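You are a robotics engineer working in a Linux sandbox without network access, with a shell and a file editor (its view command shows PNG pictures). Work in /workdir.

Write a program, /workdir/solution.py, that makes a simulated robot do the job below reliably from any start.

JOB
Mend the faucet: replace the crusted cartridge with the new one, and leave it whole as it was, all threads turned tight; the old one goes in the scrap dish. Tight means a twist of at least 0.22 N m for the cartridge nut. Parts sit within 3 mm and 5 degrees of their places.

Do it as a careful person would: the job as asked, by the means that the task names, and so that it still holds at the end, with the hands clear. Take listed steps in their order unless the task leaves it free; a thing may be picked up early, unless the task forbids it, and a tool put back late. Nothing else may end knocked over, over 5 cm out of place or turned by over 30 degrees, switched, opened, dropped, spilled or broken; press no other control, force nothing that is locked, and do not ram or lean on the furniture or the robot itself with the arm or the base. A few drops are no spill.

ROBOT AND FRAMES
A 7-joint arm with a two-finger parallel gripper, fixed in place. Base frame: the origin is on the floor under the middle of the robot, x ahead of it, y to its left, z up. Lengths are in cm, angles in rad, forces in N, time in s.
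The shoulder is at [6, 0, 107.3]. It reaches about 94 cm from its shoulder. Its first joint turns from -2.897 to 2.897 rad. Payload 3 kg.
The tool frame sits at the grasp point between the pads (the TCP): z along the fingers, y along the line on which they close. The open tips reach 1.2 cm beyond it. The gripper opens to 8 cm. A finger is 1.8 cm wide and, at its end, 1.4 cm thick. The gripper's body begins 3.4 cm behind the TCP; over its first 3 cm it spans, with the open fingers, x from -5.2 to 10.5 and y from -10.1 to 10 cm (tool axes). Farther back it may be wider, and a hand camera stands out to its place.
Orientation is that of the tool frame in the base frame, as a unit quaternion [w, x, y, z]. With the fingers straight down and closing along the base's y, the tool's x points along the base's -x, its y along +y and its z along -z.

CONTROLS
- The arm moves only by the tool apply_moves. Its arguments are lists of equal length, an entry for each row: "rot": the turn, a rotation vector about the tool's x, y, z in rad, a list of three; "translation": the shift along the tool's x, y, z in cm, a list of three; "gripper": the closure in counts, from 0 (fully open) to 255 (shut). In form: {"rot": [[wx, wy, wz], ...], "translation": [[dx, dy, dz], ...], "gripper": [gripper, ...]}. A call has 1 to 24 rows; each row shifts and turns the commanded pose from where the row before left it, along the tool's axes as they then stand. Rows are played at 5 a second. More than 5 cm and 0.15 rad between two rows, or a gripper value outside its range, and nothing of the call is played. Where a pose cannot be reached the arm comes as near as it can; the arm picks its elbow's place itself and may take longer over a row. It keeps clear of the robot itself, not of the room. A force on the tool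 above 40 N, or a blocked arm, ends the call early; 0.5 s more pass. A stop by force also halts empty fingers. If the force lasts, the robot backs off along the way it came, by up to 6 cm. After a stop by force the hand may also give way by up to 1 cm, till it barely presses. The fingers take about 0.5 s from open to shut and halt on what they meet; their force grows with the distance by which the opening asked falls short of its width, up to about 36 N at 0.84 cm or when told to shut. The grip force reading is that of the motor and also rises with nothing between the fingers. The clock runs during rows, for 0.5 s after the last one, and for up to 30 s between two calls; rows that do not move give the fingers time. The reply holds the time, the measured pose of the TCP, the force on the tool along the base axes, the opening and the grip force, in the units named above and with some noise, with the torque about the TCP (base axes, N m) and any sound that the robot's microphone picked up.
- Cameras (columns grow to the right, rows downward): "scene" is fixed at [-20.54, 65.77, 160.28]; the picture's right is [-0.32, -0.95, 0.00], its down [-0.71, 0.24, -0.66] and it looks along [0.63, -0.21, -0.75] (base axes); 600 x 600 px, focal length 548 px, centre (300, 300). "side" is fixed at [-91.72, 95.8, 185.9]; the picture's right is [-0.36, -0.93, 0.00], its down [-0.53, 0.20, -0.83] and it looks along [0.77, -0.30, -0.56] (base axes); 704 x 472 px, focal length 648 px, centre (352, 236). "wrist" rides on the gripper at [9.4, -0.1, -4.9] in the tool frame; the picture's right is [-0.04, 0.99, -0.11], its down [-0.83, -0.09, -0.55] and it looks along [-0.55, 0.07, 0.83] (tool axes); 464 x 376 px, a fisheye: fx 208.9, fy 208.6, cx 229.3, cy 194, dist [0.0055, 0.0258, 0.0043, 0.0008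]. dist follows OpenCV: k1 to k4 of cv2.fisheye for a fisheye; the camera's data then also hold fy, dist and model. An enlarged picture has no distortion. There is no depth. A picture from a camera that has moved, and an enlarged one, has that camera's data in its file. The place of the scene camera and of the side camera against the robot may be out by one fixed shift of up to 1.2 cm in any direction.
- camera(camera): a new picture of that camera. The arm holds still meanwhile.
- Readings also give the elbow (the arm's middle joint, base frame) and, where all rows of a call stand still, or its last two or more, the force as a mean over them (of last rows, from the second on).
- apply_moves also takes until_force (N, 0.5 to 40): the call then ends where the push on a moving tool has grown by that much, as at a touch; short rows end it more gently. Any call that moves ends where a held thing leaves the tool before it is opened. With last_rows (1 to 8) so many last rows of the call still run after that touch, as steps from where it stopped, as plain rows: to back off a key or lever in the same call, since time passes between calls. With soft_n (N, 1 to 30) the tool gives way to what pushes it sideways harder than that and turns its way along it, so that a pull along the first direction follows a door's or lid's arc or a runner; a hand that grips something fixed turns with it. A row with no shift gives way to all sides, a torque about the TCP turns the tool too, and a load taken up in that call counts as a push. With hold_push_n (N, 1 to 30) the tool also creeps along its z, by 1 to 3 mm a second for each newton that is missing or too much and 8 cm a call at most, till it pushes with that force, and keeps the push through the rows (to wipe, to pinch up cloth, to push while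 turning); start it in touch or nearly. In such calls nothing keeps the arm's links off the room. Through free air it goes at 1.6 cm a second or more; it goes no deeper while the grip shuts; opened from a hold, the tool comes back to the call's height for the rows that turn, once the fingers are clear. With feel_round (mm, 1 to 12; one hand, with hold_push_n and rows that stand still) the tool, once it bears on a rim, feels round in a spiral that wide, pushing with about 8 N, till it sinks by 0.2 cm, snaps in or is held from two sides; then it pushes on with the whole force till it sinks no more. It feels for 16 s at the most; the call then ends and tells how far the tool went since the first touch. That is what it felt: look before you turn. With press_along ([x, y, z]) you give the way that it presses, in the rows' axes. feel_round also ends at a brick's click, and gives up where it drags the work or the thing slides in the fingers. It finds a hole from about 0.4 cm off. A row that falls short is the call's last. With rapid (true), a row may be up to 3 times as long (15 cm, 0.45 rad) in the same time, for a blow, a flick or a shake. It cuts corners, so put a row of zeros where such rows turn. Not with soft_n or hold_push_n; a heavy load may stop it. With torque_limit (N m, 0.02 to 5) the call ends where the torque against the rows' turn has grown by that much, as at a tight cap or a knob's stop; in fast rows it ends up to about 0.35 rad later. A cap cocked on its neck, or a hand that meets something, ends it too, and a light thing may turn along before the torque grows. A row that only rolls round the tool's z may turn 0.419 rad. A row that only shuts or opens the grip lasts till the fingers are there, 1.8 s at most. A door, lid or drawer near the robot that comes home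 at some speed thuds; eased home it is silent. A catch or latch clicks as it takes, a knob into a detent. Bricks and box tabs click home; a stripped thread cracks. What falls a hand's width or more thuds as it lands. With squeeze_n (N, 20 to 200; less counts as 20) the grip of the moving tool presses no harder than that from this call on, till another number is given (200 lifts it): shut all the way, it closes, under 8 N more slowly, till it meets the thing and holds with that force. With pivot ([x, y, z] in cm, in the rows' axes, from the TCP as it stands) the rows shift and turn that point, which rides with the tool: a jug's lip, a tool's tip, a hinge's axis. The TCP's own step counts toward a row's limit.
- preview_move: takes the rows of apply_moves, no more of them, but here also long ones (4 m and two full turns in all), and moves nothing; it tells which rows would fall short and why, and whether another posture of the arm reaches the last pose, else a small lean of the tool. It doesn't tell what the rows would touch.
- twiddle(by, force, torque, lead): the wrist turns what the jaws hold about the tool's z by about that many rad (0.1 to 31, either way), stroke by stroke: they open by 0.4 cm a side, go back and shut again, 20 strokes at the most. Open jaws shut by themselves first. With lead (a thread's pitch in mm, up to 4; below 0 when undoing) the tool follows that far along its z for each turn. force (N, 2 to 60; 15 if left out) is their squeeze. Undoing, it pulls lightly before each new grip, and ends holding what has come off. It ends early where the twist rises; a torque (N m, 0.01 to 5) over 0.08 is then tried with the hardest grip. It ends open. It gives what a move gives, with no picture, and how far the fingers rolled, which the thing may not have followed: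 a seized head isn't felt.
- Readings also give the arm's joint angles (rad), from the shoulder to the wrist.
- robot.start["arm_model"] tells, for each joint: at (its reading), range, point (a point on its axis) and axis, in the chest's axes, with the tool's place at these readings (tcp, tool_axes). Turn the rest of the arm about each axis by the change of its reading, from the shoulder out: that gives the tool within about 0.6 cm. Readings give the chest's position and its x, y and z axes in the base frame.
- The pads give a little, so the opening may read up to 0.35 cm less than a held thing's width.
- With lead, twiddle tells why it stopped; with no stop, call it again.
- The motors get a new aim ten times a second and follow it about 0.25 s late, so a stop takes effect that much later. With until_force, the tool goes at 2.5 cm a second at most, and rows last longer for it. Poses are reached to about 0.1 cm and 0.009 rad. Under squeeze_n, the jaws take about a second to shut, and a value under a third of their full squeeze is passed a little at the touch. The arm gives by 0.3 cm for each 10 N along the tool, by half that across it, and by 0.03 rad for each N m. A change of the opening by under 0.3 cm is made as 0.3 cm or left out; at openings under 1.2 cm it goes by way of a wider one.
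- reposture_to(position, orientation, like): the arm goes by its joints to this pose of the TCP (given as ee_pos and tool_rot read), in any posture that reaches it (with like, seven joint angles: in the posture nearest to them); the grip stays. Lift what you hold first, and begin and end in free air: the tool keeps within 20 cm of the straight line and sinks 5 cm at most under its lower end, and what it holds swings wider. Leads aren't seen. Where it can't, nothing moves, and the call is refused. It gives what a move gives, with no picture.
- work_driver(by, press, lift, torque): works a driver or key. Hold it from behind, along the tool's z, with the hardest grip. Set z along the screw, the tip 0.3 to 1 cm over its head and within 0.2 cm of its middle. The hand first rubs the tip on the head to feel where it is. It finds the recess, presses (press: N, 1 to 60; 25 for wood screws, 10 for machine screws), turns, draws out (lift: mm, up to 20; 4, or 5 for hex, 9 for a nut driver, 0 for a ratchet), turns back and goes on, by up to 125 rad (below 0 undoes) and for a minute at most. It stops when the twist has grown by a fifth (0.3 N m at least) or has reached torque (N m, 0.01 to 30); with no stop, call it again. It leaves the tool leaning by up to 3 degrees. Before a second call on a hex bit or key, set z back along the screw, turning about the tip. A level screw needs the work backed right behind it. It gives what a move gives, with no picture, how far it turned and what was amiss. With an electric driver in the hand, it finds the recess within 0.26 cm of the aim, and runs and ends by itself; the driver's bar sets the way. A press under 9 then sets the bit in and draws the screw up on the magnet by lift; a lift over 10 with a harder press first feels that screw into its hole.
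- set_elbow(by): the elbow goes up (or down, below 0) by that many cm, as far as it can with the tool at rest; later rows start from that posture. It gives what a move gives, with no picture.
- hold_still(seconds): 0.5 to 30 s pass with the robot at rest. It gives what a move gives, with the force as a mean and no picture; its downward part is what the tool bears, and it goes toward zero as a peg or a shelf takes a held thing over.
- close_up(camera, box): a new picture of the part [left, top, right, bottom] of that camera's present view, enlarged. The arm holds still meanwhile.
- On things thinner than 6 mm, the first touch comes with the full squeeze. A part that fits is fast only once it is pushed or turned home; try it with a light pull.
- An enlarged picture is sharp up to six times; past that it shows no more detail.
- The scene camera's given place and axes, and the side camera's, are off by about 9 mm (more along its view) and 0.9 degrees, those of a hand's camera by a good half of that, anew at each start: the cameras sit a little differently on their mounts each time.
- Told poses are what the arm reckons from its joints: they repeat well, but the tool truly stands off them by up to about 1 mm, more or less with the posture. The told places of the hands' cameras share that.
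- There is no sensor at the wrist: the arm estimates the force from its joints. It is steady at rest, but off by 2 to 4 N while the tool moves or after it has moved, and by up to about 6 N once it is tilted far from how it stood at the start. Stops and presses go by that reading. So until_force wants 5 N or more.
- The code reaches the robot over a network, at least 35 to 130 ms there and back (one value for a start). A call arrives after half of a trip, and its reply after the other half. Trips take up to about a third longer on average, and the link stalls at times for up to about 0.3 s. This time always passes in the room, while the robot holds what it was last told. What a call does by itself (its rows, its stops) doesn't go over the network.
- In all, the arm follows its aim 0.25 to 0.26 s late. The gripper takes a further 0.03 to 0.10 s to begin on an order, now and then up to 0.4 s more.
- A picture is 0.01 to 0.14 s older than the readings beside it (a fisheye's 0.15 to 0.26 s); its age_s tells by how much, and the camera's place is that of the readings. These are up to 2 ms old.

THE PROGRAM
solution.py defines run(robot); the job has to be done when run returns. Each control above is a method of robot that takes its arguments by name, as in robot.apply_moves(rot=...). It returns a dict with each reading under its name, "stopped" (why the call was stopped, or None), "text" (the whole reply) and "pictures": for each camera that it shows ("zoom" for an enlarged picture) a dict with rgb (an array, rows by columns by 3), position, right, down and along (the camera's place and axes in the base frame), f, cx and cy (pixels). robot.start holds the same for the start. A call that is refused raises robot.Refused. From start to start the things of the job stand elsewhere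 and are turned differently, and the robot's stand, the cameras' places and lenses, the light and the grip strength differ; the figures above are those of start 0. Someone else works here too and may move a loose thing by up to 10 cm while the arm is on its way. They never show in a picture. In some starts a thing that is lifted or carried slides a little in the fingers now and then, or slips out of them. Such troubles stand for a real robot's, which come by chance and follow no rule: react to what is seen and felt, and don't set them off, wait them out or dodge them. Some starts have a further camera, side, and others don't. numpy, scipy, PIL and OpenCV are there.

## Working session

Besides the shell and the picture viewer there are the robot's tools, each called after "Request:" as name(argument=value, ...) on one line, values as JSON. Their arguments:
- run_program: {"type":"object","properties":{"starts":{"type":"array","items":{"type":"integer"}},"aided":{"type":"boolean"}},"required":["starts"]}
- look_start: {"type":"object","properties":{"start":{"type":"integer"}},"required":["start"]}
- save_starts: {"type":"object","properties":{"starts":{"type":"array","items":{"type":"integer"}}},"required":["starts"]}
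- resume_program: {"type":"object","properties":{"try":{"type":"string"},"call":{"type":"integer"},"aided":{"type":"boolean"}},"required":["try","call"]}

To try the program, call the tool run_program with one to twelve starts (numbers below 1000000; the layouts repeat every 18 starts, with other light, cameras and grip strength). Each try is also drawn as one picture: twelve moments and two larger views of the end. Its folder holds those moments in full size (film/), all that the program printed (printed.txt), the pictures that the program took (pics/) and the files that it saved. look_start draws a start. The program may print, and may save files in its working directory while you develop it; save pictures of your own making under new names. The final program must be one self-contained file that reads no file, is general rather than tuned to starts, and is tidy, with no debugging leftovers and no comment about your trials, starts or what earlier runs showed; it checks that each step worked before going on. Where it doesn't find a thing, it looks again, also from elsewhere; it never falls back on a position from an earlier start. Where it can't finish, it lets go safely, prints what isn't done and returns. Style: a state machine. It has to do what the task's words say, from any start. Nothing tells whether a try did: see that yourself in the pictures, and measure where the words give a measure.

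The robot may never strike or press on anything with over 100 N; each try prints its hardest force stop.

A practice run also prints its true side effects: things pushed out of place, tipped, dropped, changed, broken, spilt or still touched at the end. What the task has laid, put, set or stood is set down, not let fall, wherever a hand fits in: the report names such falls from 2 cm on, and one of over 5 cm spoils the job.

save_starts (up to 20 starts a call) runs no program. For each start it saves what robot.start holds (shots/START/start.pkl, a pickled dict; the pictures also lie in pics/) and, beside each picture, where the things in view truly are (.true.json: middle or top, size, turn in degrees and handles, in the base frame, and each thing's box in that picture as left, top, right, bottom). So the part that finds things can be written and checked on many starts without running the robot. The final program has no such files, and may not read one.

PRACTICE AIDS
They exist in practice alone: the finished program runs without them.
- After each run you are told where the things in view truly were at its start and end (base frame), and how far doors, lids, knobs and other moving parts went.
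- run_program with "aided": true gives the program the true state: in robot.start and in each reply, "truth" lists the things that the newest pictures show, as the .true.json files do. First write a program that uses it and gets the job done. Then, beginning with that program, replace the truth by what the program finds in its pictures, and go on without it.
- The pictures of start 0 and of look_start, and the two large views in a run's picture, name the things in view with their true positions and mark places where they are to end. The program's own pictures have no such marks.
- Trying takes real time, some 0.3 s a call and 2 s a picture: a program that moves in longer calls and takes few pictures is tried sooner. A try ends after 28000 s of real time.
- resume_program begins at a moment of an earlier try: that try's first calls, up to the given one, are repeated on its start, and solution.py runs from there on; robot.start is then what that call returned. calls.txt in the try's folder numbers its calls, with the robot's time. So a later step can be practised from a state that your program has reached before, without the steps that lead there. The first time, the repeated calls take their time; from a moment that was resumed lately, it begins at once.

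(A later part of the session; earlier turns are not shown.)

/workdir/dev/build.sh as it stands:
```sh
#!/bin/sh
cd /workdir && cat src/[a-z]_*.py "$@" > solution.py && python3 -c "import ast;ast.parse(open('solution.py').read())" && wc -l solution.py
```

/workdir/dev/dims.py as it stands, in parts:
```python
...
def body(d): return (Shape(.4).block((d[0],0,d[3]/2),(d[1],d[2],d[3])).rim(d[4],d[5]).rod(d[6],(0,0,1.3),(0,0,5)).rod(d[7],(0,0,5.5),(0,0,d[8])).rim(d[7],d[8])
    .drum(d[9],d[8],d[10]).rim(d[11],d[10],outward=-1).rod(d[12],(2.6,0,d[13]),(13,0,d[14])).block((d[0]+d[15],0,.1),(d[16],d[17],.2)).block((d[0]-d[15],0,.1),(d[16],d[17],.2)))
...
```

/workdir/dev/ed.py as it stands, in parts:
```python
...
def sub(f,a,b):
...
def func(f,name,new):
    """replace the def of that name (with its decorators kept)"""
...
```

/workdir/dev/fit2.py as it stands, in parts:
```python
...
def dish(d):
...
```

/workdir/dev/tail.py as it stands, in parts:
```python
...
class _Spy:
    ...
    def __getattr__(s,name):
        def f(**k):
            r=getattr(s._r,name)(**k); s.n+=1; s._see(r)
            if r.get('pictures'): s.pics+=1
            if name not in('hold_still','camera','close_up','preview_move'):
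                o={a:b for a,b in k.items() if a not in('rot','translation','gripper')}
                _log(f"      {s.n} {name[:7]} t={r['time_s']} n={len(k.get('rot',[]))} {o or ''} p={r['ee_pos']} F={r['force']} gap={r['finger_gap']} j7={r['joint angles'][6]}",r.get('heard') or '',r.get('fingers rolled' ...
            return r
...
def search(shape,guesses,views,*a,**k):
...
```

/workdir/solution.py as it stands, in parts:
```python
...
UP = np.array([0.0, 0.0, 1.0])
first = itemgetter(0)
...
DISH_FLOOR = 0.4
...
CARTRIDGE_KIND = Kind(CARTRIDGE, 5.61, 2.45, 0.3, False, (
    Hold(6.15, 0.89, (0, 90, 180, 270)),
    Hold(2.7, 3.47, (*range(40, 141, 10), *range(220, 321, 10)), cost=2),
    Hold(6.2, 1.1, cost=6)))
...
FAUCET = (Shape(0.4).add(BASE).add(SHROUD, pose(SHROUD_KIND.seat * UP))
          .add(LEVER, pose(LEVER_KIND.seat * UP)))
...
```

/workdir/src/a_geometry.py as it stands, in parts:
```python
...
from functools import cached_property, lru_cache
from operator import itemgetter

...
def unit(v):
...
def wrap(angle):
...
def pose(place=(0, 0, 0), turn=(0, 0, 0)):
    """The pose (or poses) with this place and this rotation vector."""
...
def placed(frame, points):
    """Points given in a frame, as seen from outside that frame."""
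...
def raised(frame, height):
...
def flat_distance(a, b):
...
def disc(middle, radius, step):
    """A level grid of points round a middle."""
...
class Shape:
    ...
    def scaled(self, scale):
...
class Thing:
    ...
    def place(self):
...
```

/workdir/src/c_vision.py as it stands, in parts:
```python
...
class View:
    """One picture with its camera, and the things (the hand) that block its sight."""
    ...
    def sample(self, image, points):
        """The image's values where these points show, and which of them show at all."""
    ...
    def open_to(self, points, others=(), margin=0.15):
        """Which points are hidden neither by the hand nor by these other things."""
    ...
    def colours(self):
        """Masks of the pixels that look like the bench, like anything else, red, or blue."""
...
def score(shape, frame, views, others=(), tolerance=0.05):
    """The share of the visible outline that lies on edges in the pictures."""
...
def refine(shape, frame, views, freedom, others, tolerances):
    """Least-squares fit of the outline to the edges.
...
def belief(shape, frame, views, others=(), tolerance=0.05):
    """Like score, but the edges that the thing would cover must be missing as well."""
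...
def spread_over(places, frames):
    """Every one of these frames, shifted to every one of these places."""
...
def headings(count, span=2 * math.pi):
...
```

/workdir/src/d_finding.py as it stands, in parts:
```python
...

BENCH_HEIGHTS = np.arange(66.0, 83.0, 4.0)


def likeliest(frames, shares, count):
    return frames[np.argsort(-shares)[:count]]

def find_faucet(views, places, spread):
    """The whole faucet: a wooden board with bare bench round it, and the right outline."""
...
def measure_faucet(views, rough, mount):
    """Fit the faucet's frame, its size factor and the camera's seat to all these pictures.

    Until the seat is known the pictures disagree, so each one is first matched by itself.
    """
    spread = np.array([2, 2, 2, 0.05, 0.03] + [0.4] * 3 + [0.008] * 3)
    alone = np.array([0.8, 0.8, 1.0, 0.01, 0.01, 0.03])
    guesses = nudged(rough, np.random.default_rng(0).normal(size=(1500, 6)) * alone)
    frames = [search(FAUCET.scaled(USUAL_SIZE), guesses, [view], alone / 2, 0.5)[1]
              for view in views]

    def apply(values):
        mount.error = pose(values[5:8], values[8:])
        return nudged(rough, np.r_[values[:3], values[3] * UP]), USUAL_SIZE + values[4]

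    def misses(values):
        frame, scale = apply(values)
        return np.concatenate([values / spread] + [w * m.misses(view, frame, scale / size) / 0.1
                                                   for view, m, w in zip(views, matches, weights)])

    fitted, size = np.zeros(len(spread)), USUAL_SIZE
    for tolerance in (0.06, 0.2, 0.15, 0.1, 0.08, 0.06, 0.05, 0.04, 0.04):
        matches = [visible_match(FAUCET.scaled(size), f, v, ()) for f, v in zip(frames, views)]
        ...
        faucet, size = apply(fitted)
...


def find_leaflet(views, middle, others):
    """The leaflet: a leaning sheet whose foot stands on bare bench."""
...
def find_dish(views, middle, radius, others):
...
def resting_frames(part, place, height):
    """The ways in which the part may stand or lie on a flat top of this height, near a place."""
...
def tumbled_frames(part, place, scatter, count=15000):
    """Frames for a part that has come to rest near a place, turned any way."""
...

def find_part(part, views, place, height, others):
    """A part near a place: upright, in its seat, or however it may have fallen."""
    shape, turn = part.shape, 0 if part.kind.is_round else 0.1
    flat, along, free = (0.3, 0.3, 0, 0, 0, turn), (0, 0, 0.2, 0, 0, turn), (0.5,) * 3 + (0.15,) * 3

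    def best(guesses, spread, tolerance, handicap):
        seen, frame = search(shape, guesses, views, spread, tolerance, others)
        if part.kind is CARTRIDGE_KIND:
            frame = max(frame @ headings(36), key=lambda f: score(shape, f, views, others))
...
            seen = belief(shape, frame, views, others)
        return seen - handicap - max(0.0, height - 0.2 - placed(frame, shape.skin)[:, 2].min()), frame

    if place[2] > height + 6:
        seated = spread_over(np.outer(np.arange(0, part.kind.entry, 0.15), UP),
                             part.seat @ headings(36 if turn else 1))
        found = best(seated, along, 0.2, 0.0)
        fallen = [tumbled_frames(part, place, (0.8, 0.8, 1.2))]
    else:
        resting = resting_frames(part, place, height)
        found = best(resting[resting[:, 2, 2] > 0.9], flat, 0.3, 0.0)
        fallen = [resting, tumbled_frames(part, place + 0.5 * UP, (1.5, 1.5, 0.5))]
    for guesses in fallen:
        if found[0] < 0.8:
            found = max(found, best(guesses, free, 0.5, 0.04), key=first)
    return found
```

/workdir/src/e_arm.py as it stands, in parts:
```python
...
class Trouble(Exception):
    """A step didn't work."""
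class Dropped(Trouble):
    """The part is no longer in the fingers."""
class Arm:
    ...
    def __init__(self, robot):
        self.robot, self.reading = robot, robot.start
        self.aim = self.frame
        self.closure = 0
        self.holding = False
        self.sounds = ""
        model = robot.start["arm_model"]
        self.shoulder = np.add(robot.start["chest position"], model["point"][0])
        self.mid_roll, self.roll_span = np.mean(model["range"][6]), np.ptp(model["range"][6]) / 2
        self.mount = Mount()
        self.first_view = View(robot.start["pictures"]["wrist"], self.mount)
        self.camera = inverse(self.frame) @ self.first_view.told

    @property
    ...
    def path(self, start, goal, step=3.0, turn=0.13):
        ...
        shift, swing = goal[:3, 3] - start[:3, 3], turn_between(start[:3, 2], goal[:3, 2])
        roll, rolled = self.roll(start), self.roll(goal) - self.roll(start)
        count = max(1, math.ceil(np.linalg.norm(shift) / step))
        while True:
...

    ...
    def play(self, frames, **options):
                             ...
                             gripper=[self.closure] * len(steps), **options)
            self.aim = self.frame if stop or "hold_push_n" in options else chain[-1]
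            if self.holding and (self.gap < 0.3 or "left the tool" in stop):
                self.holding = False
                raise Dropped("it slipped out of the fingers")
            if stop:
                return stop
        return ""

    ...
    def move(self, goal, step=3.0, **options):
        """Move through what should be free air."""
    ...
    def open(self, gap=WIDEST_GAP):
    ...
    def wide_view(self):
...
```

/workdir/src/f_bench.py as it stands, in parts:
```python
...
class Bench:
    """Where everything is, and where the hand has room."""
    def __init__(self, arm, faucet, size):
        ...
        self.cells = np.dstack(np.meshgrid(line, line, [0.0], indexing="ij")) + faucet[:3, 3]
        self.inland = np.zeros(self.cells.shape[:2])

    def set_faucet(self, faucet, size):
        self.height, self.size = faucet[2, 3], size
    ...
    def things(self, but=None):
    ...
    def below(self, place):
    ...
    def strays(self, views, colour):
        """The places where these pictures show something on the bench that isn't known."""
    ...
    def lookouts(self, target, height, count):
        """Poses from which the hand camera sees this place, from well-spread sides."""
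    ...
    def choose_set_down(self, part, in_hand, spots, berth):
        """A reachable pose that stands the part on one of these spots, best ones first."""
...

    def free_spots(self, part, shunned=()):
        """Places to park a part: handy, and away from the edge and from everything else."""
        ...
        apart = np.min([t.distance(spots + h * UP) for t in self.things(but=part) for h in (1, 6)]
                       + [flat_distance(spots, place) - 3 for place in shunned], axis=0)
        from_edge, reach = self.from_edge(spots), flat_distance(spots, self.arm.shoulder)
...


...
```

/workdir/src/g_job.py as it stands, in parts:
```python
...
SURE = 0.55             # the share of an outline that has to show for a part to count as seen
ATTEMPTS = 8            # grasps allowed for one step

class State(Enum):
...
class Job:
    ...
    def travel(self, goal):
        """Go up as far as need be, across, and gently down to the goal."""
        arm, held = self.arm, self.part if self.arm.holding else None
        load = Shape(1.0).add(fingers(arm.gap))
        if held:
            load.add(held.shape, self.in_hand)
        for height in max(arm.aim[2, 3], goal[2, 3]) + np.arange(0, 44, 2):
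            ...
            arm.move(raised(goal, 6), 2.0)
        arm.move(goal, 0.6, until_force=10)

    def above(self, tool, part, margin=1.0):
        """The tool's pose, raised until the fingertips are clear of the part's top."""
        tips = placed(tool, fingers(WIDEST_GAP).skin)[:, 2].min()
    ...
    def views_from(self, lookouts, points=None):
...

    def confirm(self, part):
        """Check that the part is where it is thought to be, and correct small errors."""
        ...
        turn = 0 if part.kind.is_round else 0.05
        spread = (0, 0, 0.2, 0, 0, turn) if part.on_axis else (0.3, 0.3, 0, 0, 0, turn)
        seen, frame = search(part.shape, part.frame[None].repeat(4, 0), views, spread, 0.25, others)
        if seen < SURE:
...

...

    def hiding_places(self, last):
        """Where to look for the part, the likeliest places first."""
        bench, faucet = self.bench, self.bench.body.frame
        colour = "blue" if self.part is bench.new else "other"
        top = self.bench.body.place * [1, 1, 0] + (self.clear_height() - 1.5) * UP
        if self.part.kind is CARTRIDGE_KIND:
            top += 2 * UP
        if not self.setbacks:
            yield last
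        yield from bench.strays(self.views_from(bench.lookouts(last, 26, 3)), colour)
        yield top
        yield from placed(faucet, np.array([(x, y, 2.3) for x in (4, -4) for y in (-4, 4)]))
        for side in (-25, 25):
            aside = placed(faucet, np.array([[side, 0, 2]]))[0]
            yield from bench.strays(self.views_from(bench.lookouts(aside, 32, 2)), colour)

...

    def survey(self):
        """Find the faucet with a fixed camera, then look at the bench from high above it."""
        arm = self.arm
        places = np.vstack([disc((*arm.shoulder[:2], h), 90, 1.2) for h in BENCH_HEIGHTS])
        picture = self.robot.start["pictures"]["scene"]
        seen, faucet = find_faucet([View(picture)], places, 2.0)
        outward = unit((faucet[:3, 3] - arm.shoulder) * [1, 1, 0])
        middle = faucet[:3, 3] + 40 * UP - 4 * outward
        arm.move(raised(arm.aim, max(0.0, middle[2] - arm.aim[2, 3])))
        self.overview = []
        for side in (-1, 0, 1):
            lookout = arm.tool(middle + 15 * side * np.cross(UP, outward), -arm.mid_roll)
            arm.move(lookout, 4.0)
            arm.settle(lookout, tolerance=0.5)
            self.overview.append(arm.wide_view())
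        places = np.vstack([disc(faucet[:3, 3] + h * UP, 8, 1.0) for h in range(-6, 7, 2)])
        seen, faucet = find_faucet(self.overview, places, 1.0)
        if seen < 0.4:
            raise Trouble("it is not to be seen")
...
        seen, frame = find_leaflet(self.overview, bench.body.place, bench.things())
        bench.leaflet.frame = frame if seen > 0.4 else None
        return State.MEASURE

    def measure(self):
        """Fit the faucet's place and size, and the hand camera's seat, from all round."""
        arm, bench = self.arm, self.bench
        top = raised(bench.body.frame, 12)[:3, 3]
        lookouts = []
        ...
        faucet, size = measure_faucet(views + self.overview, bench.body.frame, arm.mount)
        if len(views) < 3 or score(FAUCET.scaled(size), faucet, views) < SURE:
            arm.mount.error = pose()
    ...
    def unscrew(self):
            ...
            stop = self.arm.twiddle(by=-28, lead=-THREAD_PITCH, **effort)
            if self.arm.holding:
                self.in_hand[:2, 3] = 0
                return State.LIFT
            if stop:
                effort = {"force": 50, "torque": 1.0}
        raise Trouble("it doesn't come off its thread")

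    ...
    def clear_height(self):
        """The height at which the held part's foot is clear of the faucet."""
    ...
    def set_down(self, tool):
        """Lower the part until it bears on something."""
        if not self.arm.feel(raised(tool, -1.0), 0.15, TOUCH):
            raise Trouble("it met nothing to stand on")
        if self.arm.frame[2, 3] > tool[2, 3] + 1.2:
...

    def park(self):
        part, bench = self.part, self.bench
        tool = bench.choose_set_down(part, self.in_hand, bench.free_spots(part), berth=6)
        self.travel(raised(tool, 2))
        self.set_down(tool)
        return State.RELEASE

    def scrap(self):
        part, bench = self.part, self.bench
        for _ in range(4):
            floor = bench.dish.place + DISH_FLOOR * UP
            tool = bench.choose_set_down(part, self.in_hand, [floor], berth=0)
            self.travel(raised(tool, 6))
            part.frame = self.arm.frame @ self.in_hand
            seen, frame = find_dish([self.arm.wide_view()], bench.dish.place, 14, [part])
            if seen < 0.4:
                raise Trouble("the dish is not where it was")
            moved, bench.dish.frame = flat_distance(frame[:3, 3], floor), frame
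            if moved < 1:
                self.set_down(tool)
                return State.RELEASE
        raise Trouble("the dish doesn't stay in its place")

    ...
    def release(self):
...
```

View /workdir/dev/a.png

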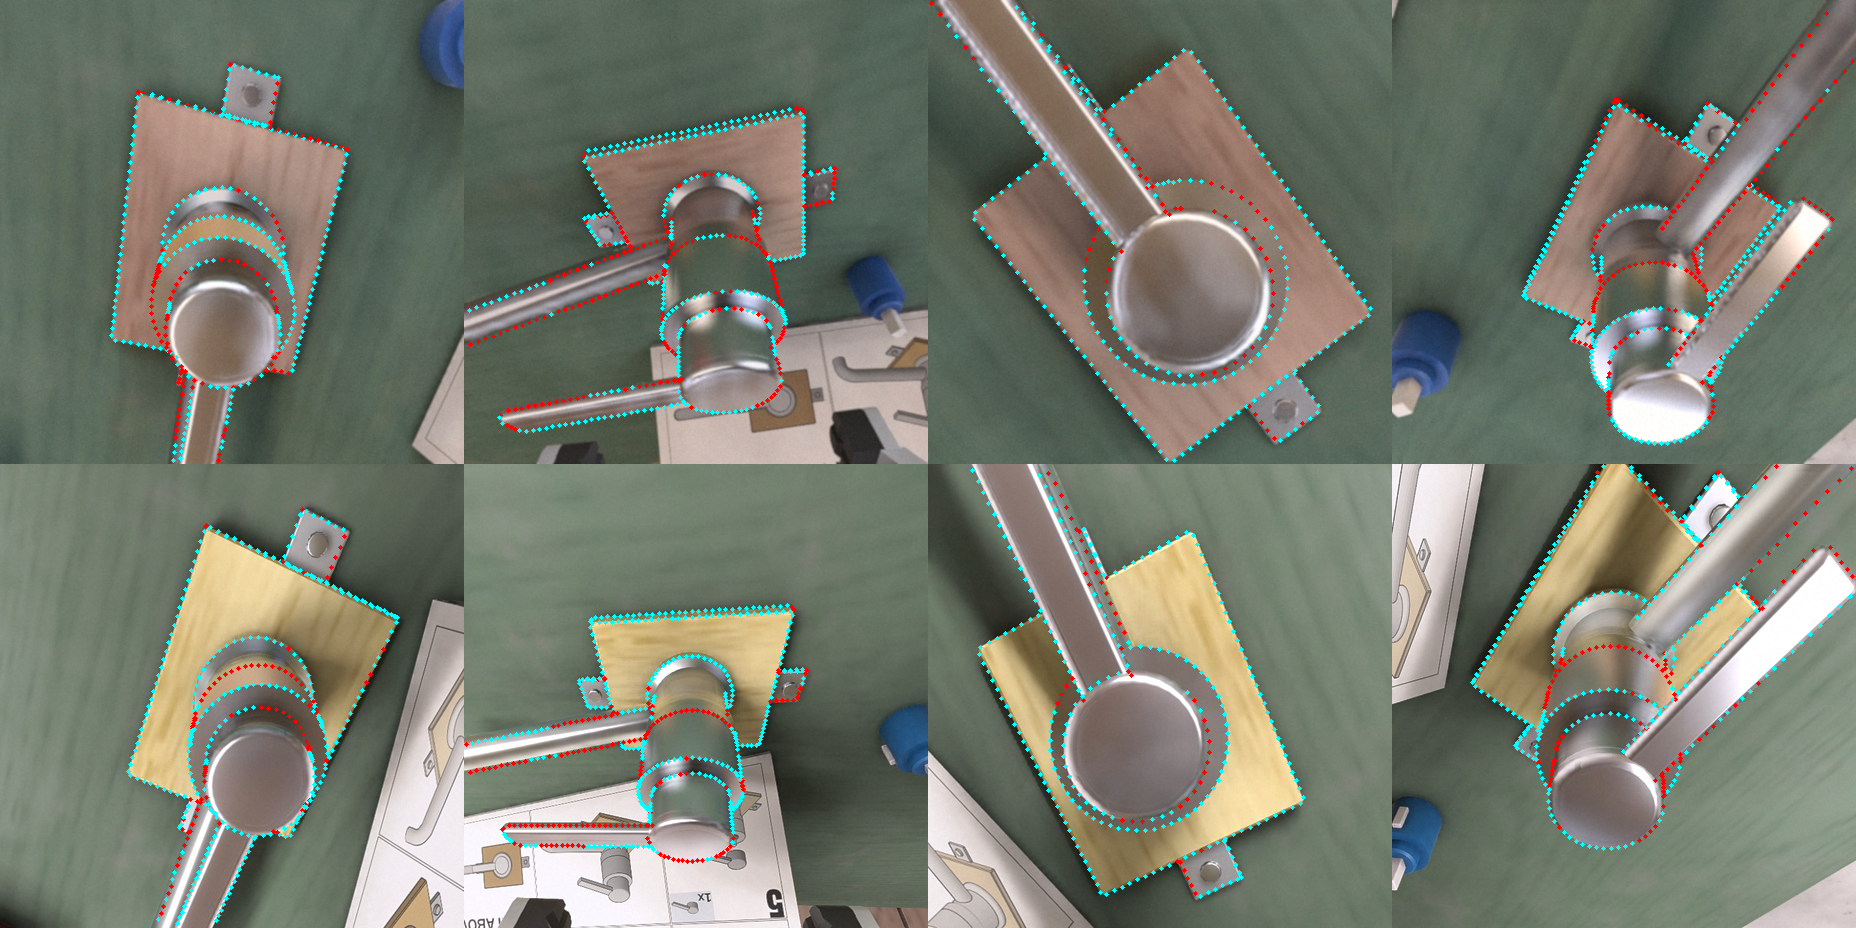

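```bash
cd /workdir && grep -n "" runs/024_start1/log.txt | grep -v ":      " | cut -c1-190 | sed -n 28,90p
```

```text
66:    search<inspect_grip pic13 b=0.92 (57.59,9.07,87.12) y-96.9 t0.2 n=16 0.1s TRUE (57.60,9.10,87.0) y-97.0 t0
67:PARK n=64 shroud (57.59,9.07,87.12) y-96.9 t0.2 TRUE (57.60,9.10,87.0) y-97.0 t0
73:RELEASE n=69 shroud (62.46,-20.95,73.78) y-99.8 t0.0 TRUE (62.40,-20.90,73.7) y-100.0 t0
76:    search<confirm pic14 b=0.64 (62.54,-20.93,73.78) y-99.8 t0.0 n=4 0.2s TRUE (62.40,-20.90,73.7) y-100.0 t0
77:VERIFY n=73 shroud (62.54,-20.93,73.78) y-99.8 t0.0 TRUE (62.40,-20.90,73.7) y-100.0 t0
78:NEXT_STEP n=73 cartridge nut (57.52,9.14,81.01) y-96.9 t0.0 TRUE (57.50,9.10,80.9) y-97.0 t0
79:APPROACH n=73 cartridge nut (57.52,9.14,81.01) y-96.9 t0.0 TRUE (57.50,9.10,80.9) y-97.0 t0
83:    search<confirm pic15 b=0.93 (57.52,9.14,81.04) y-96.9 t0.0 n=4 0.2s TRUE (57.50,9.10,80.9) y-97.0 t0
86:GRIP n=80 cartridge nut (57.52,9.14,81.04) y-96.9 t0.0 TRUE (57.50,9.10,80.9) y-97.0 t0
88:UNSCREW n=81 cartridge nut (57.52,9.14,81.04) y-96.9 t0.0 TRUE (57.50,9.10,80.9) y-97.0 t0
91:LIFT n=83 cartridge nut (57.52,9.14,81.04) y-96.9 t0.0 TRUE (57.50,9.20,81.8) y-57.0 t1
94:    search<inspect_grip pic16 b=0.94 (57.50,9.23,87.20) y123.5 t1.0 n=4 0.3s TRUE (57.40,9.20,87.0) y-57.0 t1
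95:    search<inspect_grip pic16 b=0.97 (57.47,9.18,87.18) y123.5 t1.5 n=16 0.3s TRUE (57.40,9.20,87.0) y-57.0 t1
96:PARK n=87 cartridge nut (57.50,9.23,87.20) y123.5 t1.0 TRUE (57.40,9.20,87.0) y-57.0 t1
111:  !! Trouble("the arm was stopped: stopped in row 9: the force on the tool changed by as much as was asked; the commanded pose now lies on the row's line, as far along as the tool got")
112:LIFT n=101 cartridge nut (57.50,9.23,87.20) y123.5 t1.0 TRUE (56.70,14.70,77.2) y-27.0 t2
114:    search<inspect_grip pic17 b=0.94 (56.71,14.75,78.89) y153.4 t1.6 n=4 0.1s TRUE (56.70,14.70,78.7) y-27.0 t2
115:    search<inspect_grip pic17 b=0.96 (56.71,14.71,78.87) y153.4 t2.0 n=16 0.2s TRUE (56.70,14.70,78.7) y-27.0 t2
116:PARK n=104 cartridge nut (56.71,14.75,78.89) y153.4 t1.6 TRUE (56.70,14.70,78.7) y-27.0 t2
130:  !! Trouble("the arm was stopped: stopped in row 6: the force on the tool changed by as much as was asked; the commanded pose now lies on the row's line, as far along as the tool got")
131:LIFT n=117 cartridge nut (56.71,14.75,78.89) y153.4 t1.6 TRUE (56.80,14.40,79.1) y-27.0 t2
133:    search<inspect_grip pic18 b=0.91 (56.77,14.43,80.86) y152.9 t1.5 n=4 0.4s TRUE (56.70,14.50,80.7) y-27.0 t2
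134:    search<inspect_grip pic18 b=0.96 (56.77,14.44,80.88) y152.9 t2.0 n=16 0.5s TRUE (56.70,14.50,80.7) y-27.0 t2
135:PARK n=120 cartridge nut (56.77,14.44,80.88) y152.9 t2.0 TRUE (56.70,14.50,80.7) y-27.0 t2
149:  !! Trouble("the arm was stopped: stopped in row 6: the force on the tool changed by as much as was asked; the commanded pose now lies on the row's line, as far along as the tool got")
150:LIFT n=133 cartridge nut (56.77,14.44,80.88) y152.9 t2.0 TRUE (56.80,14.20,77.9) y-25.0 t25
152:    search<inspect_grip pic19 b=0.29 (56.90,14.25,80.88) y152.9 t1.9 n=4 0.2s TRUE (56.80,14.20,79.5) y-25.0 t25
153:    search<inspect_grip pic19 b=0.87 (56.89,13.68,80.99) y155.4 t25.2 n=16 0.2s TRUE (56.80,14.20,79.5) y-25.0 t25
154:PARK n=136 cartridge nut (56.89,13.68,80.99) y155.4 t25.2 TRUE (56.80,14.20,79.5) y-25.0 t25
170:  !! Trouble('it met something on the way down')
171:LIFT n=151 cartridge nut (56.89,13.68,80.99) y155.4 t25.2 TRUE (56.80,11.90,79.9) y-18.0 t51
174:    search<inspect_grip pic20 b=0.34 (56.87,11.44,88.16) y153.4 t26.4 n=4 0.1s TRUE (56.80,11.70,85.9) y-19.0 t51
175:    search<inspect_grip pic20 b=0.97 (56.84,10.80,88.58) y160.6 t50.2 n=16 0.3s TRUE (56.80,11.70,85.9) y-19.0 t51
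176:PARK n=155 cartridge nut (56.84,10.80,88.58) y160.6 t50.2 TRUE (56.80,11.70,85.9) y-19.0 t51
191:  !! Trouble('it met nothing to stand on')
192:LIFT n=169 cartridge nut (56.84,10.80,88.58) y160.6 t50.2 TRUE (56.50,9.50,83.8) y-21.0 t52
195:    search<inspect_grip pic21 b=0.95 (56.47,10.50,87.99) y158.6 t50.6 n=4 0.2s TRUE (56.50,11.30,85.3) y-21.0 t52
196:    search<inspect_grip pic21 b=0.97 (56.46,10.48,87.99) y158.7 t50.7 n=16 0.1s TRUE (56.50,11.30,85.3) y-21.0 t52
197:PARK n=173 cartridge nut (56.47,10.50,87.99) y158.6 t50.6 TRUE (56.50,11.30,85.3) y-21.0 t52
210:  !! Dropped('it slipped out of the fingers')
211:SEEK n=185 cartridge nut (56.32,14.59,89.93) y166.2 t52.7 TRUE (73.20,27.20,73.7) y-122.0 t50
260:    search<best pic27 b=0.92 (79.46,35.04,73.78) y0.0 t0.0 n=81 2.3s TRUE (79.40,35.10,73.7) y25.0 t0
261:VERIFY n=245 cartridge nut (79.46,35.04,73.78) y0.0 t0.0 TRUE (79.40,35.10,73.7) y25.0 t0
262:NEXT_STEP n=245 crusted cartridge (57.52,9.14,79.32) y-96.9 t0.0 TRUE (57.40,9.10,79.2) y-97.0 t1
263:APPROACH n=245 crusted cartridge (57.52,9.14,79.32) y-96.9 t0.0 TRUE (57.40,9.10,79.2) y-97.0 t1
267:    search<confirm pic28 b=0.26 (57.52,9.14,79.35) y-92.3 t0.0 n=4 0.4s TRUE (57.40,9.10,79.2) y-97.0 t1
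268:  !! Trouble('it is not where it was')
269:SEEK n=250 crusted cartridge (57.52,9.14,79.32) y-96.9 t0.0 TRUE (57.40,9.10,79.2) y-97.0 t1
278:    search<best pic31 b=0.37 (57.52,9.14,79.33) y-92.5 t0.0 n=612 1.2s TRUE (57.40,9.10,79.2) y-97.0 t1
279:    search<best pic31 b=0.64 (57.56,9.04,79.32) y166.1 t1.1 n=15000 3.2s TRUE (57.40,9.10,79.2) y-97.0 t1
286:    search<best pic34 b=0.24 (56.51,8.33,73.78) y-17.8 t0.0 n=1944 2.4s TRUE (57.40,9.10,79.2) y-97.0 t1
287:    search<best pic34 b=0.43 (57.29,8.86,81.71) y159.4 t178.1 n=7776 2.3s TRUE (57.40,9.10,79.2) y-97.0 t1
288:    search<best pic34 b=0.30 (58.36,7.68,75.75) y-25.0 t18.2 n=15000 3.0s TRUE (57.40,9.10,79.2) y-97.0 t1
289:VERIFY n=276 crusted cartridge (57.55,9.05,79.32) y-97.0 t1.2 TRUE (57.40,9.10,79.2) y-97.0 t1
290:APPROACH n=276 crusted cartridge (57.55,9.05,79.32) y-97.0 t1.2 TRUE (57.40,9.10,79.2) y-97.0 t1
293:    search<confirm pic35 b=0.73 (57.55,9.05,79.37) y-97.4 t1.2 n=4 0.4s TRUE (57.40,9.10,79.2) y-97.0 t1
296:GRIP n=282 crusted cartridge (57.55,9.05,79.37) y-97.4 t1.2 TRUE (57.40,9.10,79.2) y-97.0 t1
298:LIFT n=283 crusted cartridge (57.55,9.05,79.37) y-97.4 t1.2 TRUE (57.40,9.10,79.2) y-97.0 t1
301:    search<inspect_grip pic36 b=0.74 (57.56,9.04,82.84) y-97.5 t1.2 n=4 0.3s TRUE (57.40,9.10,82.7) y-97.0 t1
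302:    search<inspect_grip pic36 b=0.75 (57.60,9.05,82.83) y-97.5 t1.6 n=16 0.3s TRUE (57.40,9.10,82.7) y-97.0 t1
303:SCRAP n=287 crusted cartridge (57.56,9.04,82.84) y-97.5 t1.2 TRUE (57.40,9.10,82.7) y-97.0 t1
307:    search<find_dish pic37 b=0.55 (45.27,-12.77,73.78) y103.5 t0.0 n=720 0.8s TRUE (45.50,-12.60,80.1) y-69.0 t1
310:RELEASE n=294 crusted cartridge (45.58,-12.72,74.18) y-69.8 t0.5 TRUE (45.50,-12.70,74.1) y-69.0 t1
```

```bash
cd /workdir && sed -n 88,130p runs/024_start1/log.txt | grep "^      " | cut -c1-200; sed -n 86,96p runs/024_start1/calls.txt | cut -c1-260; grep -n "" runs/024_start1/log.txt | grep -v ":      " | cut -c1-170 | sed -n 118,140p
```

```text
      82 twiddle t=204.0 n=0 {'by': -28, 'lead': -1.5, 'force': 30} p=[57.54, 9.13, 83.47] F=[1.3, 0.2, 1.7] gap=7.48 j7=-3.573  -16.406 
      83 twiddle t=222.2 n=0 {'by': -28, 'lead': -1.5, 'force': 30} p=[57.51, 9.2, 83.97] F=[1.7, -0.8, 1.0] gap=4.95 j7=-3.552  -3.142 it has come off its thread and is still held
      84 apply_m t=225.0 n=11  p=[57.51, 9.18, 85.66] F=[0.9, 0.9, -0.7] gap=4.95 j7=-3.55   
      85 apply_m t=226.7 n=6  p=[57.51, 9.13, 89.24] F=[2.7, 0.8, -0.8] gap=4.95 j7=-3.54   
      88 apply_m t=229.2 n=2  p=[57.5, 9.13, 91.18] F=[1.2, -0.3, 0.7] gap=4.95 j7=-3.533   
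      89 apply_m t=231.2 n=24  p=[57.08, 14.2, 91.24] F=[0.5, 0.2, 2.4] gap=4.95 j7=-3.644   
      90 apply_m t=231.9 n=4  p=[57.05, 14.24, 91.25] F=[0.5, 0.2, 2.5] gap=4.95 j7=-3.644   
      91 apply_m t=233.1 n=24  p=[56.87, 14.64, 91.27] F=[1.9, 1.2, 0.1] gap=4.95 j7=-3.643   
      92 apply_m t=233.8 n=24  p=[56.85, 14.63, 91.26] F=[1.7, 1.3, 0.2] gap=4.95 j7=-3.643   
      93 apply_m t=234.6 n=13  p=[56.85, 14.63, 91.26] F=[1.7, 1.3, 0.2] gap=4.95 j7=-3.643   
      94 apply_m t=235.6 n=24  p=[56.79, 14.81, 91.22] F=[1.2, 0.8, -1.2] gap=4.95 j7=-3.639   
      95 apply_m t=236.3 n=24  p=[56.79, 14.81, 91.22] F=[1.1, 0.9, -1.2] gap=4.95 j7=-3.639   
      96 apply_m t=237.1 n=12  p=[56.79, 14.81, 91.23] F=[1.1, 0.9, -1.2] gap=4.95 j7=-3.639   
      97 apply_m t=238.0 n=24  p=[56.61, 14.99, 91.09] F=[2.3, 0.5, 2.0] gap=4.95 j7=-3.641   
      98 apply_m t=238.8 n=24  p=[56.61, 14.99, 91.09] F=[2.4, 0.5, 2.0] gap=4.95 j7=-3.641   
      99 apply_m t=239.5 n=11  p=[56.61, 14.98, 91.09] F=[2.3, 0.5, 2.1] gap=4.95 j7=-3.641   
      100 apply_m t=240.9 n=4  p=[56.67, 14.81, 83.88] F=[1.6, 1.0, 0.7] gap=4.95 j7=-3.643   
      101 apply_m t=243.7 n=10 {'until_force': 10} p=[56.75, 14.73, 79.37] F=[-0.3, 0.5, 3.0] gap=4.95 j7=-3.636   stopped in row 9: the force on the tool changed by as much as was aske
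      102 apply_m t=244.8 n=3  p=[56.73, 14.73, 80.93] F=[1.9, 2.6, -0.6] gap=4.95 j7=-3.639   
      105 apply_m t=247.9 n=4  p=[56.8, 14.53, 86.97] F=[2.4, 1.9, -0.2] gap=4.95 j7=-3.646   
      106 apply_m t=248.7 n=24  p=[56.8, 14.54, 86.95] F=[2.4, 2.0, -0.2] gap=4.95 j7=-3.646   
      107 apply_m t=249.4 n=24  p=[56.76, 14.63, 86.92] F=[2.5, -0.2, 0.3] gap=4.95 j7=-3.641   
      108 apply_m t=250.2 n=24  p=[56.77, 14.62, 86.92] F=[2.6, -0.3, 0.3] gap=4.95 j7=-3.641   
      109 apply_m t=251.0 n=12  p=[56.77, 14.62, 86.92] F=[2.5, -0.3, 0.2] gap=4.95 j7=-3.641   
      110 apply_m t=251.7 n=24  p=[56.77, 14.62, 86.92] F=[2.6, -0.4, 0.3] gap=4.95 j7=-3.641   
      111 apply_m t=252.5 n=24  p=[56.77, 14.62, 86.92] F=[2.6, -0.4, 0.3] gap=4.95 j7=-3.641   
      112 apply_m t=253.2 n=12  p=[56.77, 14.62, 86.92] F=[2.6, -0.3, 0.3] gap=4.95 j7=-3.641   
      113 apply_m t=254.0 n=24  p=[56.77, 14.62, 86.92] F=[2.6, -0.3, 0.3] gap=4.95 j7=-3.641   
      114 apply_m t=254.8 n=24  p=[56.77, 14.62, 86.92] F=[2.6, -0.3, 0.3] gap=4.95 j7=-3.641   
      115 apply_m t=255.5 n=12  p=[56.77, 14.62, 86.92] F=[2.5, -0.3, 0.3] gap=4.95 j7=-3.641   
      116 apply_m t=256.5 n=2  p=[56.85, 14.5, 83.84] F=[2.1, 0.9, 1.1] gap=4.95 j7=-3.643   
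      117 apply_m t=258.4 n=10 {'until_force': 10} p=[56.79, 14.41, 81.34] F=[2.2, 0.2, 3.0] gap=4.95 j7=-3.637   stopped in row 6: the force on the tool changed by as much as was aske
86 227.8 s hold_still
87 227.8 s close_up
88 229.2 s apply_moves
89 231.2 s apply_moves
90 231.9 s apply_moves
91 233.1 s apply_moves
92 233.8 s apply_moves
93 234.6 s apply_moves
94 235.6 s apply_moves
95 236.3 s apply_moves
96 237.1 s apply_moves
380:RELEASE n=358 cartridge nut (55.05,44.16,73.78) y-39.8 t0.4 TRUE (55.10,44.10,73.7) y-15.0 t0
384:    search<confirm pic49 b=0.88 (55.05,44.16,73.78) y-39.8 t0.4 n=4 0.3s TRUE (55.00,44.10,73.7) y-15.0 t0
385:VERIFY n=363 cartridge nut (55.05,44.16,73.78) y-39.8 t0.4 TRUE (55.00,44.10,73.7) y-15.0 t0
386:APPROACH n=363 cartridge nut (55.05,44.16,73.78) y-39.8 t0.4 TRUE (55.00,44.10,73.7) y-15.0 t0
391:    search<confirm pic50 b=0.91 (55.04,44.10,73.78) y-39.8 t0.4 n=4 0.2s TRUE (55.00,44.10,73.7) y-15.0 t0
394:    search<confirm pic51 b=0.88 (55.04,44.11,73.78) y-39.8 t0.4 n=4 0.2s TRUE (55.00,44.10,73.7) y-15.0 t0
395:GRIP n=373 cartridge nut (55.04,44.11,73.78) y-39.8 t0.4 TRUE (55.00,44.10,73.7) y-15.0 t0
397:LIFT n=374 cartridge nut (55.04,44.11,73.78) y-39.8 t0.4 TRUE (55.10,44.00,73.7) y-15.0 t0
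399:INSERT n=375 cartridge nut (55.04,44.11,73.78) y-39.8 t0.4 TRUE (55.10,44.00,75.7) y-15.0 t0
403:    search<inspect_grip pic52 b=0.92 (57.44,8.98,87.07) y-77.1 t0.1 n=4 0.2s TRUE (57.50,9.00,87.0) y-52.0 t0
404:    search<inspect_grip pic52 b=0.93 (57.48,9.00,87.05) y-77.1 t0.3 n=16 0.3s TRUE (57.50,9.00,87.0) y-52.0 t0
408:TIGHTEN n=383 cartridge nut (57.44,8.98,87.07) y-77.1 t0.1 TRUE (57.50,9.10,81.4) y-52.0 t0
410:RELEASE n=384 cartridge nut (57.52,9.14,81.01) y-96.9 t0.0 TRUE (57.50,9.10,80.9) y-18.0 t0
413:    search<confirm pic53 b=0.80 (57.52,9.14,80.86) y-96.9 t0.0 n=4 0.4s TRUE (57.50,9.10,80.9) y-18.0 t0
414:VERIFY n=388 cartridge nut (57.52,9.14,80.86) y-96.9 t0.0 TRUE (57.50,9.10,80.9) y-18.0 t0
415:NEXT_STEP n=388 shroud (62.54,-20.93,73.78) y-99.8 t0.0 TRUE (62.40,-20.90,73.7) y-100.0 t0
416:APPROACH n=388 shroud (62.54,-20.93,73.78) y-99.8 t0.0 TRUE (62.40,-20.90,73.7) y-100.0 t0
419:    search<confirm pic54 b=0.00 (62.54,-20.93,73.78) y-99.8 t0.0 n=4 0.2s TRUE (55.80,-28.20,73.7) y-96.0 t0
420:  !! Trouble('it is not where it was')
421:SEEK n=392 shroud (62.54,-20.93,73.78) y-99.8 t0.0 TRUE (55.80,-28.20,73.7) y-96.0 t0
438:    search<best pic60 b=0.79 (55.80,-28.13,73.78) y0.0 t0.0 n=81 1.0s TRUE (55.80,-28.20,73.7) y-96.0 t0
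439:    search<best pic60 b=0.80 (55.78,-28.13,73.79) y1.9 t0.3 n=2106 1.1s TRUE (55.80,-28.20,73.7) y-96.0 t0
440:    search<best pic60 b=0.80 (55.78,-28.13,73.79) y-22.5 t0.3 n=15000 3.0s TRUE (55.80,-28.20,73.7) y-96.0 t0
```

```bash
cd /workdir && cat > /tmp/e.py <<'E'
exec(open('/workdir/dev/ed.py').read())
sub('d','[0.4] * 3 + [0.008] * 3)','[0.35, 0.35, 0.7] + [0.008] * 3)')
sub('e','''        roll, rolled = self.roll(start), self.roll(goal) - self.roll(start)
''','''        joint = self.reading["joint angles"][6] - self.mid_roll
        roll = joint + wrap(self.roll(start) - joint)
        rolled = self.roll(goal) - roll
''')
sub('e','''            self.aim = self.frame if stop or "hold_push_n" in options else chain[-1]
            if self.holding and (self.gap < 0.3 or "left the tool" in stop):
                self.holding = False
                raise Dropped("it slipped out of the fingers")
            if stop:
                return stop
''','''            self.aim = self.frame
            if self.holding and (self.gap < 0.3 or "left the tool" in stop):
                self.holding = False
                raise Dropped("it slipped out of the fingers")
            if stop or "hold_push_n" in options:
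                return stop
            error = np.abs(self.aim - chain[-1])
            if error[:3, 3].max() > 2 or error[:3, :3].max() > 0.12:
                raise Trouble("the arm fell short")
            self.aim = chain[-1]
''')
sub('e','''        self.aim = self.frame
        self.closure = 0
''','''        self.aim = self.home = self.frame
        self.closure = 0
''')
sub('g','''        spread = (0, 0, 0.2, 0, 0, turn) if part.on_axis else (0.3, 0.3, 0, 0, 0, turn)
''','''        spread = (*(PLAY_IN_SEAT if part.on_axis else PLAY_ON_TOP), turn)
''')
sub('d','''BENCH_HEIGHTS = np.arange(66.0, 83.0, 4.0)
''','''BENCH_HEIGHTS = np.arange(66.0, 83.0, 4.0)
# How far a part may be off along x, y and z, and about x and y.
PLAY_IN_SEAT = (0.05, 0.05, 0.2, 0.01, 0.01)
PLAY_ON_TOP = (0.3, 0.3, 0, 0, 0)
''')
func('d','find_part','''
def find_part(part, views, place, height, others):
    """A part near a place: upright, in its seat, or however it may have fallen."""
    shape, turn = part.shape, 0 if part.kind.is_round else 0.1

    def best(guesses, spread, tolerance, handicap):
        seen, frame = search(shape, guesses, views, spread, tolerance, others)
        if part.kind is CARTRIDGE_KIND:
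            frame = max(frame @ headings(36), key=lambda f: score(shape, f, views, others))
            frame = refine(shape, frame, views, spread, others, (0.08, 0.05, 0.04))
            seen = belief(shape, frame, views, others)
        sunk = max(0.0, height - 0.2 - placed(frame, shape.skin)[:, 2].min())
        return seen - handicap - sunk, frame

    if place[2] > height + 6:
        seated = spread_over(np.outer(np.arange(0, part.kind.entry, 0.15), UP),
                             part.seat @ headings(36 if turn else 1))
        found = best(seated, (*PLAY_IN_SEAT, turn), 0.2, 0.0)
        fallen = [tumbled_frames(part, place, (0.8, 0.8, 1.2))]
    else:
        resting = resting_frames(part, place, height)
        found = best(resting[resting[:, 2, 2] > 0.9], (*PLAY_ON_TOP, turn), 0.3, 0.0)
        fallen = [resting, tumbled_frames(part, place + 0.5 * UP, (1.5, 1.5, 0.5))]
    for guesses in fallen:
        if found[0] < 0.8:
            found = max(found, best(guesses, (0.5,) * 3 + (0.15,) * 3, 0.5, 0.04), key=first)
    return found
''')
func('g','survey','''
    def survey(self):
        """Find the faucet with a fixed camera, then look at the bench from high above it."""
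        arm, again = self.arm, self.setbacks
        arm.move(raised(arm.aim, max(0.0, arm.home[2, 3] - arm.aim[2, 3])))
        arm.move(arm.home)
        cameras = [name for name in ("scene", "side") if name in self.robot.start["pictures"]]
        camera = cameras[again % len(cameras)]
        view = View(self.robot.camera(camera=camera)["pictures"][camera])
        places = np.vstack([disc((*arm.shoulder[:2], h), 90, 1.2) for h in BENCH_HEIGHTS])
        seen, faucet = find_faucet([view], places, 2.0)
        for _ in range(2):
            self.overview = self.look_down_on(faucet[:3, 3], roll=0.6 * math.sin(2 * again))
            near = np.vstack([disc(faucet[:3, 3] + h * UP, 8, 1.0) for h in range(-6, 7, 2)])
            seen, faucet = find_faucet(self.overview, near, 1.0)
            if seen > LIKELY:
                break
            seen, faucet = 0.0, find_faucet(self.overview, places, 2.0)[1]
        if seen < LIKELY:
            raise Trouble("it is not to be seen")
        self.bench = bench = Bench(arm, faucet, USUAL_SIZE)
        seen, frame = find_leaflet(self.overview, bench.body.place, bench.things())
        if seen > LIKELY:
            bench.leaflet.frame = frame
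        elif again < 2:
            raise Trouble("its leaflet, which the arm must avoid, is not to be seen")
        return State.MEASURE
''')
sub('g','''    def confirm(self, part):''','''    def look_down_on(self, place, roll):
        """Three wide pictures from side by side, high above this place."""
        arm, views = self.arm, []
        outward = unit((place - arm.shoulder) * [1, 1, 0])
        reach = flat_distance(place, arm.shoulder)
        middle = place + 40 * UP + (np.clip(reach - 4, 38, 64) - reach) * outward
        arm.move(raised(arm.aim, max(0.0, middle[2] - arm.aim[2, 3])))
        for side in (-15, 0, 15):
            arm.move(arm.tool(middle + side * np.cross(UP, outward), roll - arm.mid_roll), 4.0)
            views.append(arm.wide_view())
        return views

    def sweeps(self, place):
        """Wide pictures of the bench: round this place, then toward either end."""
        bench = self.bench
        yield self.views_from(bench.lookouts(place, 26, 3))
        for aside in placed(bench.body.frame, np.array([(-25, 0, 2), (25, 0, 2)])):
            yield self.views_from(bench.lookouts(aside, 32, 2))

    def locate_dish(self):
        """Find the dish: from where the hand is, and failing that from elsewhere."""
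        bench = self.bench
        last = bench.body.place if bench.dish.frame is None else bench.dish.place
        for views in chain([[self.arm.wide_view()]], self.sweeps(last)):
            seen, frame = find_dish(views, last, 60, bench.things(but=bench.dish))
            if seen > LIKELY:
                bench.dish.frame = frame
                return
        raise Trouble("the scrap dish is not to be seen")

    def is_bare(self, points):
        """Whether the bench is free under and round these points, as far as can be seen."""
        view = self.arm.wide_view()
        cells = disc(self.bench.below(points.mean(0)), 10, 0.7)
        cells = cells[flat_distance(cells[:, None], points).min(1) < 2]
        bare, inside = view.sample(view.colours["bench"], cells)
        return (~bare & inside & view.open_to(cells, self.bench.things(), 0.6)).mean() < 0.08

    def confirm(self, part):''')
func('g','hiding_places','''
    def hiding_places(self, last):
        """Where to look for the part, the likeliest places first."""
        bench = self.bench
        if not self.setbacks:
            yield last
        for count, views in enumerate(self.sweeps(last)):
            yield from bench.strays(views, "blue" if self.part is bench.new else "other")
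            if count == 0:
                top = self.clear_height() + (0.5 if self.part.kind is CARTRIDGE_KIND else -1.5)
                yield np.array([*bench.body.place[:2], top])
                corners = np.array([(x, y, 2.3) for x in (4, -4) for y in (-4, 4)])
                yield from placed(bench.body.frame, corners)
''')
sub('g','''        arm.move(goal, 0.6, until_force=10)
''','''        arm.move(goal, 0.6, until_force=10)
        if held:
            held.frame = arm.frame @ self.in_hand
''')
sub('g','''        if len(views) < 3 or score(FAUCET.scaled(size), faucet, views) < SURE:''','''        if len(views) < 3 or score(FAUCET.scaled(size), faucet, views) < (LIKELY + SURE) / 2:''')
sub('g','''        bench.leaflet.frame = frame if seen > 0.4 else None
        seen, frame = find_dish(self.overview, bench.body.place, 60, bench.things())
        bench.dish.frame = frame if seen > 0.4 else None
''','''        if seen > LIKELY:
            bench.leaflet.frame = frame
        seen, frame = find_dish(self.overview, bench.body.place, 60, bench.things())
        if seen > LIKELY:
            bench.dish.frame = frame
        else:
            self.locate_dish()
''')
sub('g','''ATTEMPTS = 8 ''','''LIKELY = 0.4            # the same for large things in wide pictures
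ATTEMPTS = 8 ''')
func('g','park','''
    def park(self):
        """Stand the part on a free spot of the bench."""
        part, bench = self.part, self.bench
        tool = bench.choose_set_down(part, self.in_hand, bench.free_spots(part), berth=6)
        footprint = placed(tool @ self.in_hand, part.shape.skin)
        bench.shunned.append(footprint.mean(0))
        self.travel(raised(tool, 8))
        if not self.is_bare(footprint):
            raise Trouble("something lies where it was to stand")
        self.set_down(tool)
        bench.shunned.pop()
        return State.RELEASE
''')
func('g','scrap','''
    def scrap(self):
        """Stand the part in the dish, having looked that the dish is still there."""
        part, bench = self.part, self.bench
        floor = bench.dish.place + DISH_FLOOR * UP
        tool = bench.choose_set_down(part, self.in_hand, [floor], berth=0)
        self.travel(raised(tool, 6))
        self.locate_dish()
        if flat_distance(bench.dish.place, floor) > 1:
            raise Trouble("the dish has moved")
        self.travel(raised(tool, 6))
        self.set_down(tool)
        return State.RELEASE
''')
sub('g','''        """Lower the part until it bears on something."""
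''','''        """Lower the part until it bears on something."""
        self.arm.move(raised(tool, 2), 0.6, until_force=8)
''')
sub('g','''        arm, held = self.arm, self.part if self.arm.holding else None
''','''        arm, held = self.arm, self.part if self.arm.holding else None
        if np.allclose(arm.aim, goal, atol=0.002):
            return
''')
sub('g','''        if self.arm.holding:
            self.park()
        return State.WITHDRAW
''','''        if self.arm.holding:
            self.park()
            self.release()
        return State.WITHDRAW
''')
sub('f','def free_spots(self, part, shunned=()):','def free_spots(self, part):')
sub('f','for place in shunned]','for place in self.shunned]')
sub('f','''        self.inland = np.zeros(self.cells.shape[:2])
''','''        self.inland = np.zeros(self.cells.shape[:2])
        self.shunned = []       # spots where a part couldn't be set down
''')
sub('a','from operator import','from itertools import chain\nfrom operator import')
s=open('/workdir/src/e_arm.py').read().replace('chain','poses'); open('/workdir/src/e_arm.py','w').write(s)
s=open('/workdir/dev/tail.py').read()
s=s.replace('''j7={r['joint angles'][6]}"''','''j7={r['joint angles'][6]} j3={r['joint angles'][2]} bias={wrap(r['joint angles'][6]-_J[0].arm.mid_roll-_J[0].arm.roll(pose(r['ee_pos'],Rotation.from_quat(np.roll(r['tool_rot'],-1)).as_rotvec()))):.2f}"''')
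open('/workdir/dev/tail.py','w').write(s)
E
python3 /tmp/e.py && dev/build.sh dev/tail.py
```

```text
1690 solution.py
```

Request:
run_program(starts=[0,1,4,32,11,9], aided=true)

```text
start 0: the program ran to its end; ended at 722 s after 347 calls; force stops 0; side effects: none; picture: runs/025_start0/film.png
truly, at the start (base frame, cm): new cartridge middle [33.5, 69.1, 77.1], turned -175.0 degrees; faucet shroud middle [36.0, 55.1, 81.9], turned -43.0 degrees; faucet lever middle [38.6, 52.7, 85.2], turned -43.0 degrees; faucet scrap top [41.8, 30.5, 74.2], turned -30.0 degrees
truly, at the end (base frame, cm): new cartridge middle [35.9, 55.0, 82.4], turned -44.0 degrees; faucet shroud middle [36.0, 55.1, 81.9], turned 16.0 degrees; faucet lever middle [38.5, 52.7, 85.2], turned -44.0 degrees; crusted cartridge middle [42.0, 30.6, 77.5], turned -10.0 degrees; faucet scrap top [41.8, 30.5, 74.2], turned -30.0 degrees; leaflet middle [44.0, 80.9, 87.2], turned -47.0 degrees; scrap dish middle [41.8, 30.5, 75.2], turned -30.0 degrees
insert (shroud): it slipped out of the fingers
approach (shroud): it is not where it was
The faucet is mended.
calls 347 pics 59 real 479

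start 1: the program ran to its end; ended at 792 s after 466 calls; force stops 0; side effects: none; picture: runs/025_start1/film.png
truly, at the start (base frame, cm): new cartridge middle [45.3, 21.9, 77.1], turned -180.0 degrees; faucet shroud middle [57.5, 9.1, 82.0], turned -97.0 degrees; faucet lever middle [57.0, 5.5, 85.4], turned -97.0 degrees; faucet scrap top [45.3, -12.7, 74.1], turned -76.0 degrees; scrap dish middle [45.3, -12.7, 75.1], turned -76.0 degrees; leaflet middle [80.6, 8.5, 86.8], turned -100.0 degrees
truly, at the end (base frame, cm): new cartridge middle [45.3, 21.9, 77.1], turned -180.0 degrees; cartridge nut middle [57.5, 9.1, 82.1], turned -97.0 degrees; faucet shroud middle [57.5, 9.1, 82.0], turned -97.0 degrees; faucet lever middle [53.8, 42.6, 75.3], turned -146.0 degrees; crusted cartridge middle [57.3, 9.1, 82.6], turned -97.0 degrees; faucet scrap top [45.3, -12.7, 74.1], turned -76.0 degrees; leaflet middle [80.6, 8.5, 86.8], turned -100.0 degrees
park (lever): it slipped out of the fingers
release (lever): it is not where it was
seek (lever): the arm fell short
seek (lever): the arm fell short
seek (lever): the arm fell short
seek (lever): the arm fell short
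seek (lever): the arm fell short
seek (lever): the arm fell short
seek (lever): the arm fell short
Not done: the lever is not taken off.
Not done: the shroud is not taken off.
Not done: the cartridge nut is not taken off.
Not done: the crusted cartridge is not put in the scrap dish.
Not done: the new cartridge is not fitted.
Not done: the cartridge nut is not fitted.
Not done: the shroud is not fitted.
Not done: the lever is not fitted.
calls 466 pics 103 real 553

start 4: the simulator could not run this start; take another

start 32: the simulator could not run this start; take another

start 11: the program ran to its end; ended at 645 s after 293 calls; force stops 0; side effects: none; picture: runs/025_start11/film.png
truly, at the start (base frame, cm): new cartridge middle [44.5, 75.4, 78.0], turned 2.0 degrees; faucet shroud middle [61.6, 36.8, 82.7], turned -76.0 degrees; faucet lever middle [62.4, 33.4, 85.9], turned -76.0 degrees; faucet scrap top [57.8, 6.1, 75.3], turned -57.0 degrees
truly, at the end (base frame, cm): new cartridge middle [61.4, 36.8, 83.2], turned -75.0 degrees; faucet shroud middle [61.6, 36.8, 82.7], turned -36.0 degrees; faucet lever middle [62.4, 33.4, 85.9], turned -76.0 degrees; crusted cartridge middle [58.0, 6.2, 78.4], turned -30.0 degrees; faucet scrap top [57.8, 6.1, 75.3], turned -57.0 degrees; leaflet middle [98.0, 39.6, 87.4], turned -72.0 degrees; scrap dish middle [57.8, 6.1, 76.4], turned -57.0 degrees
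The faucet is mended.
calls 293 pics 49 real 439

start 9: the simulator could not run this start; take another
```

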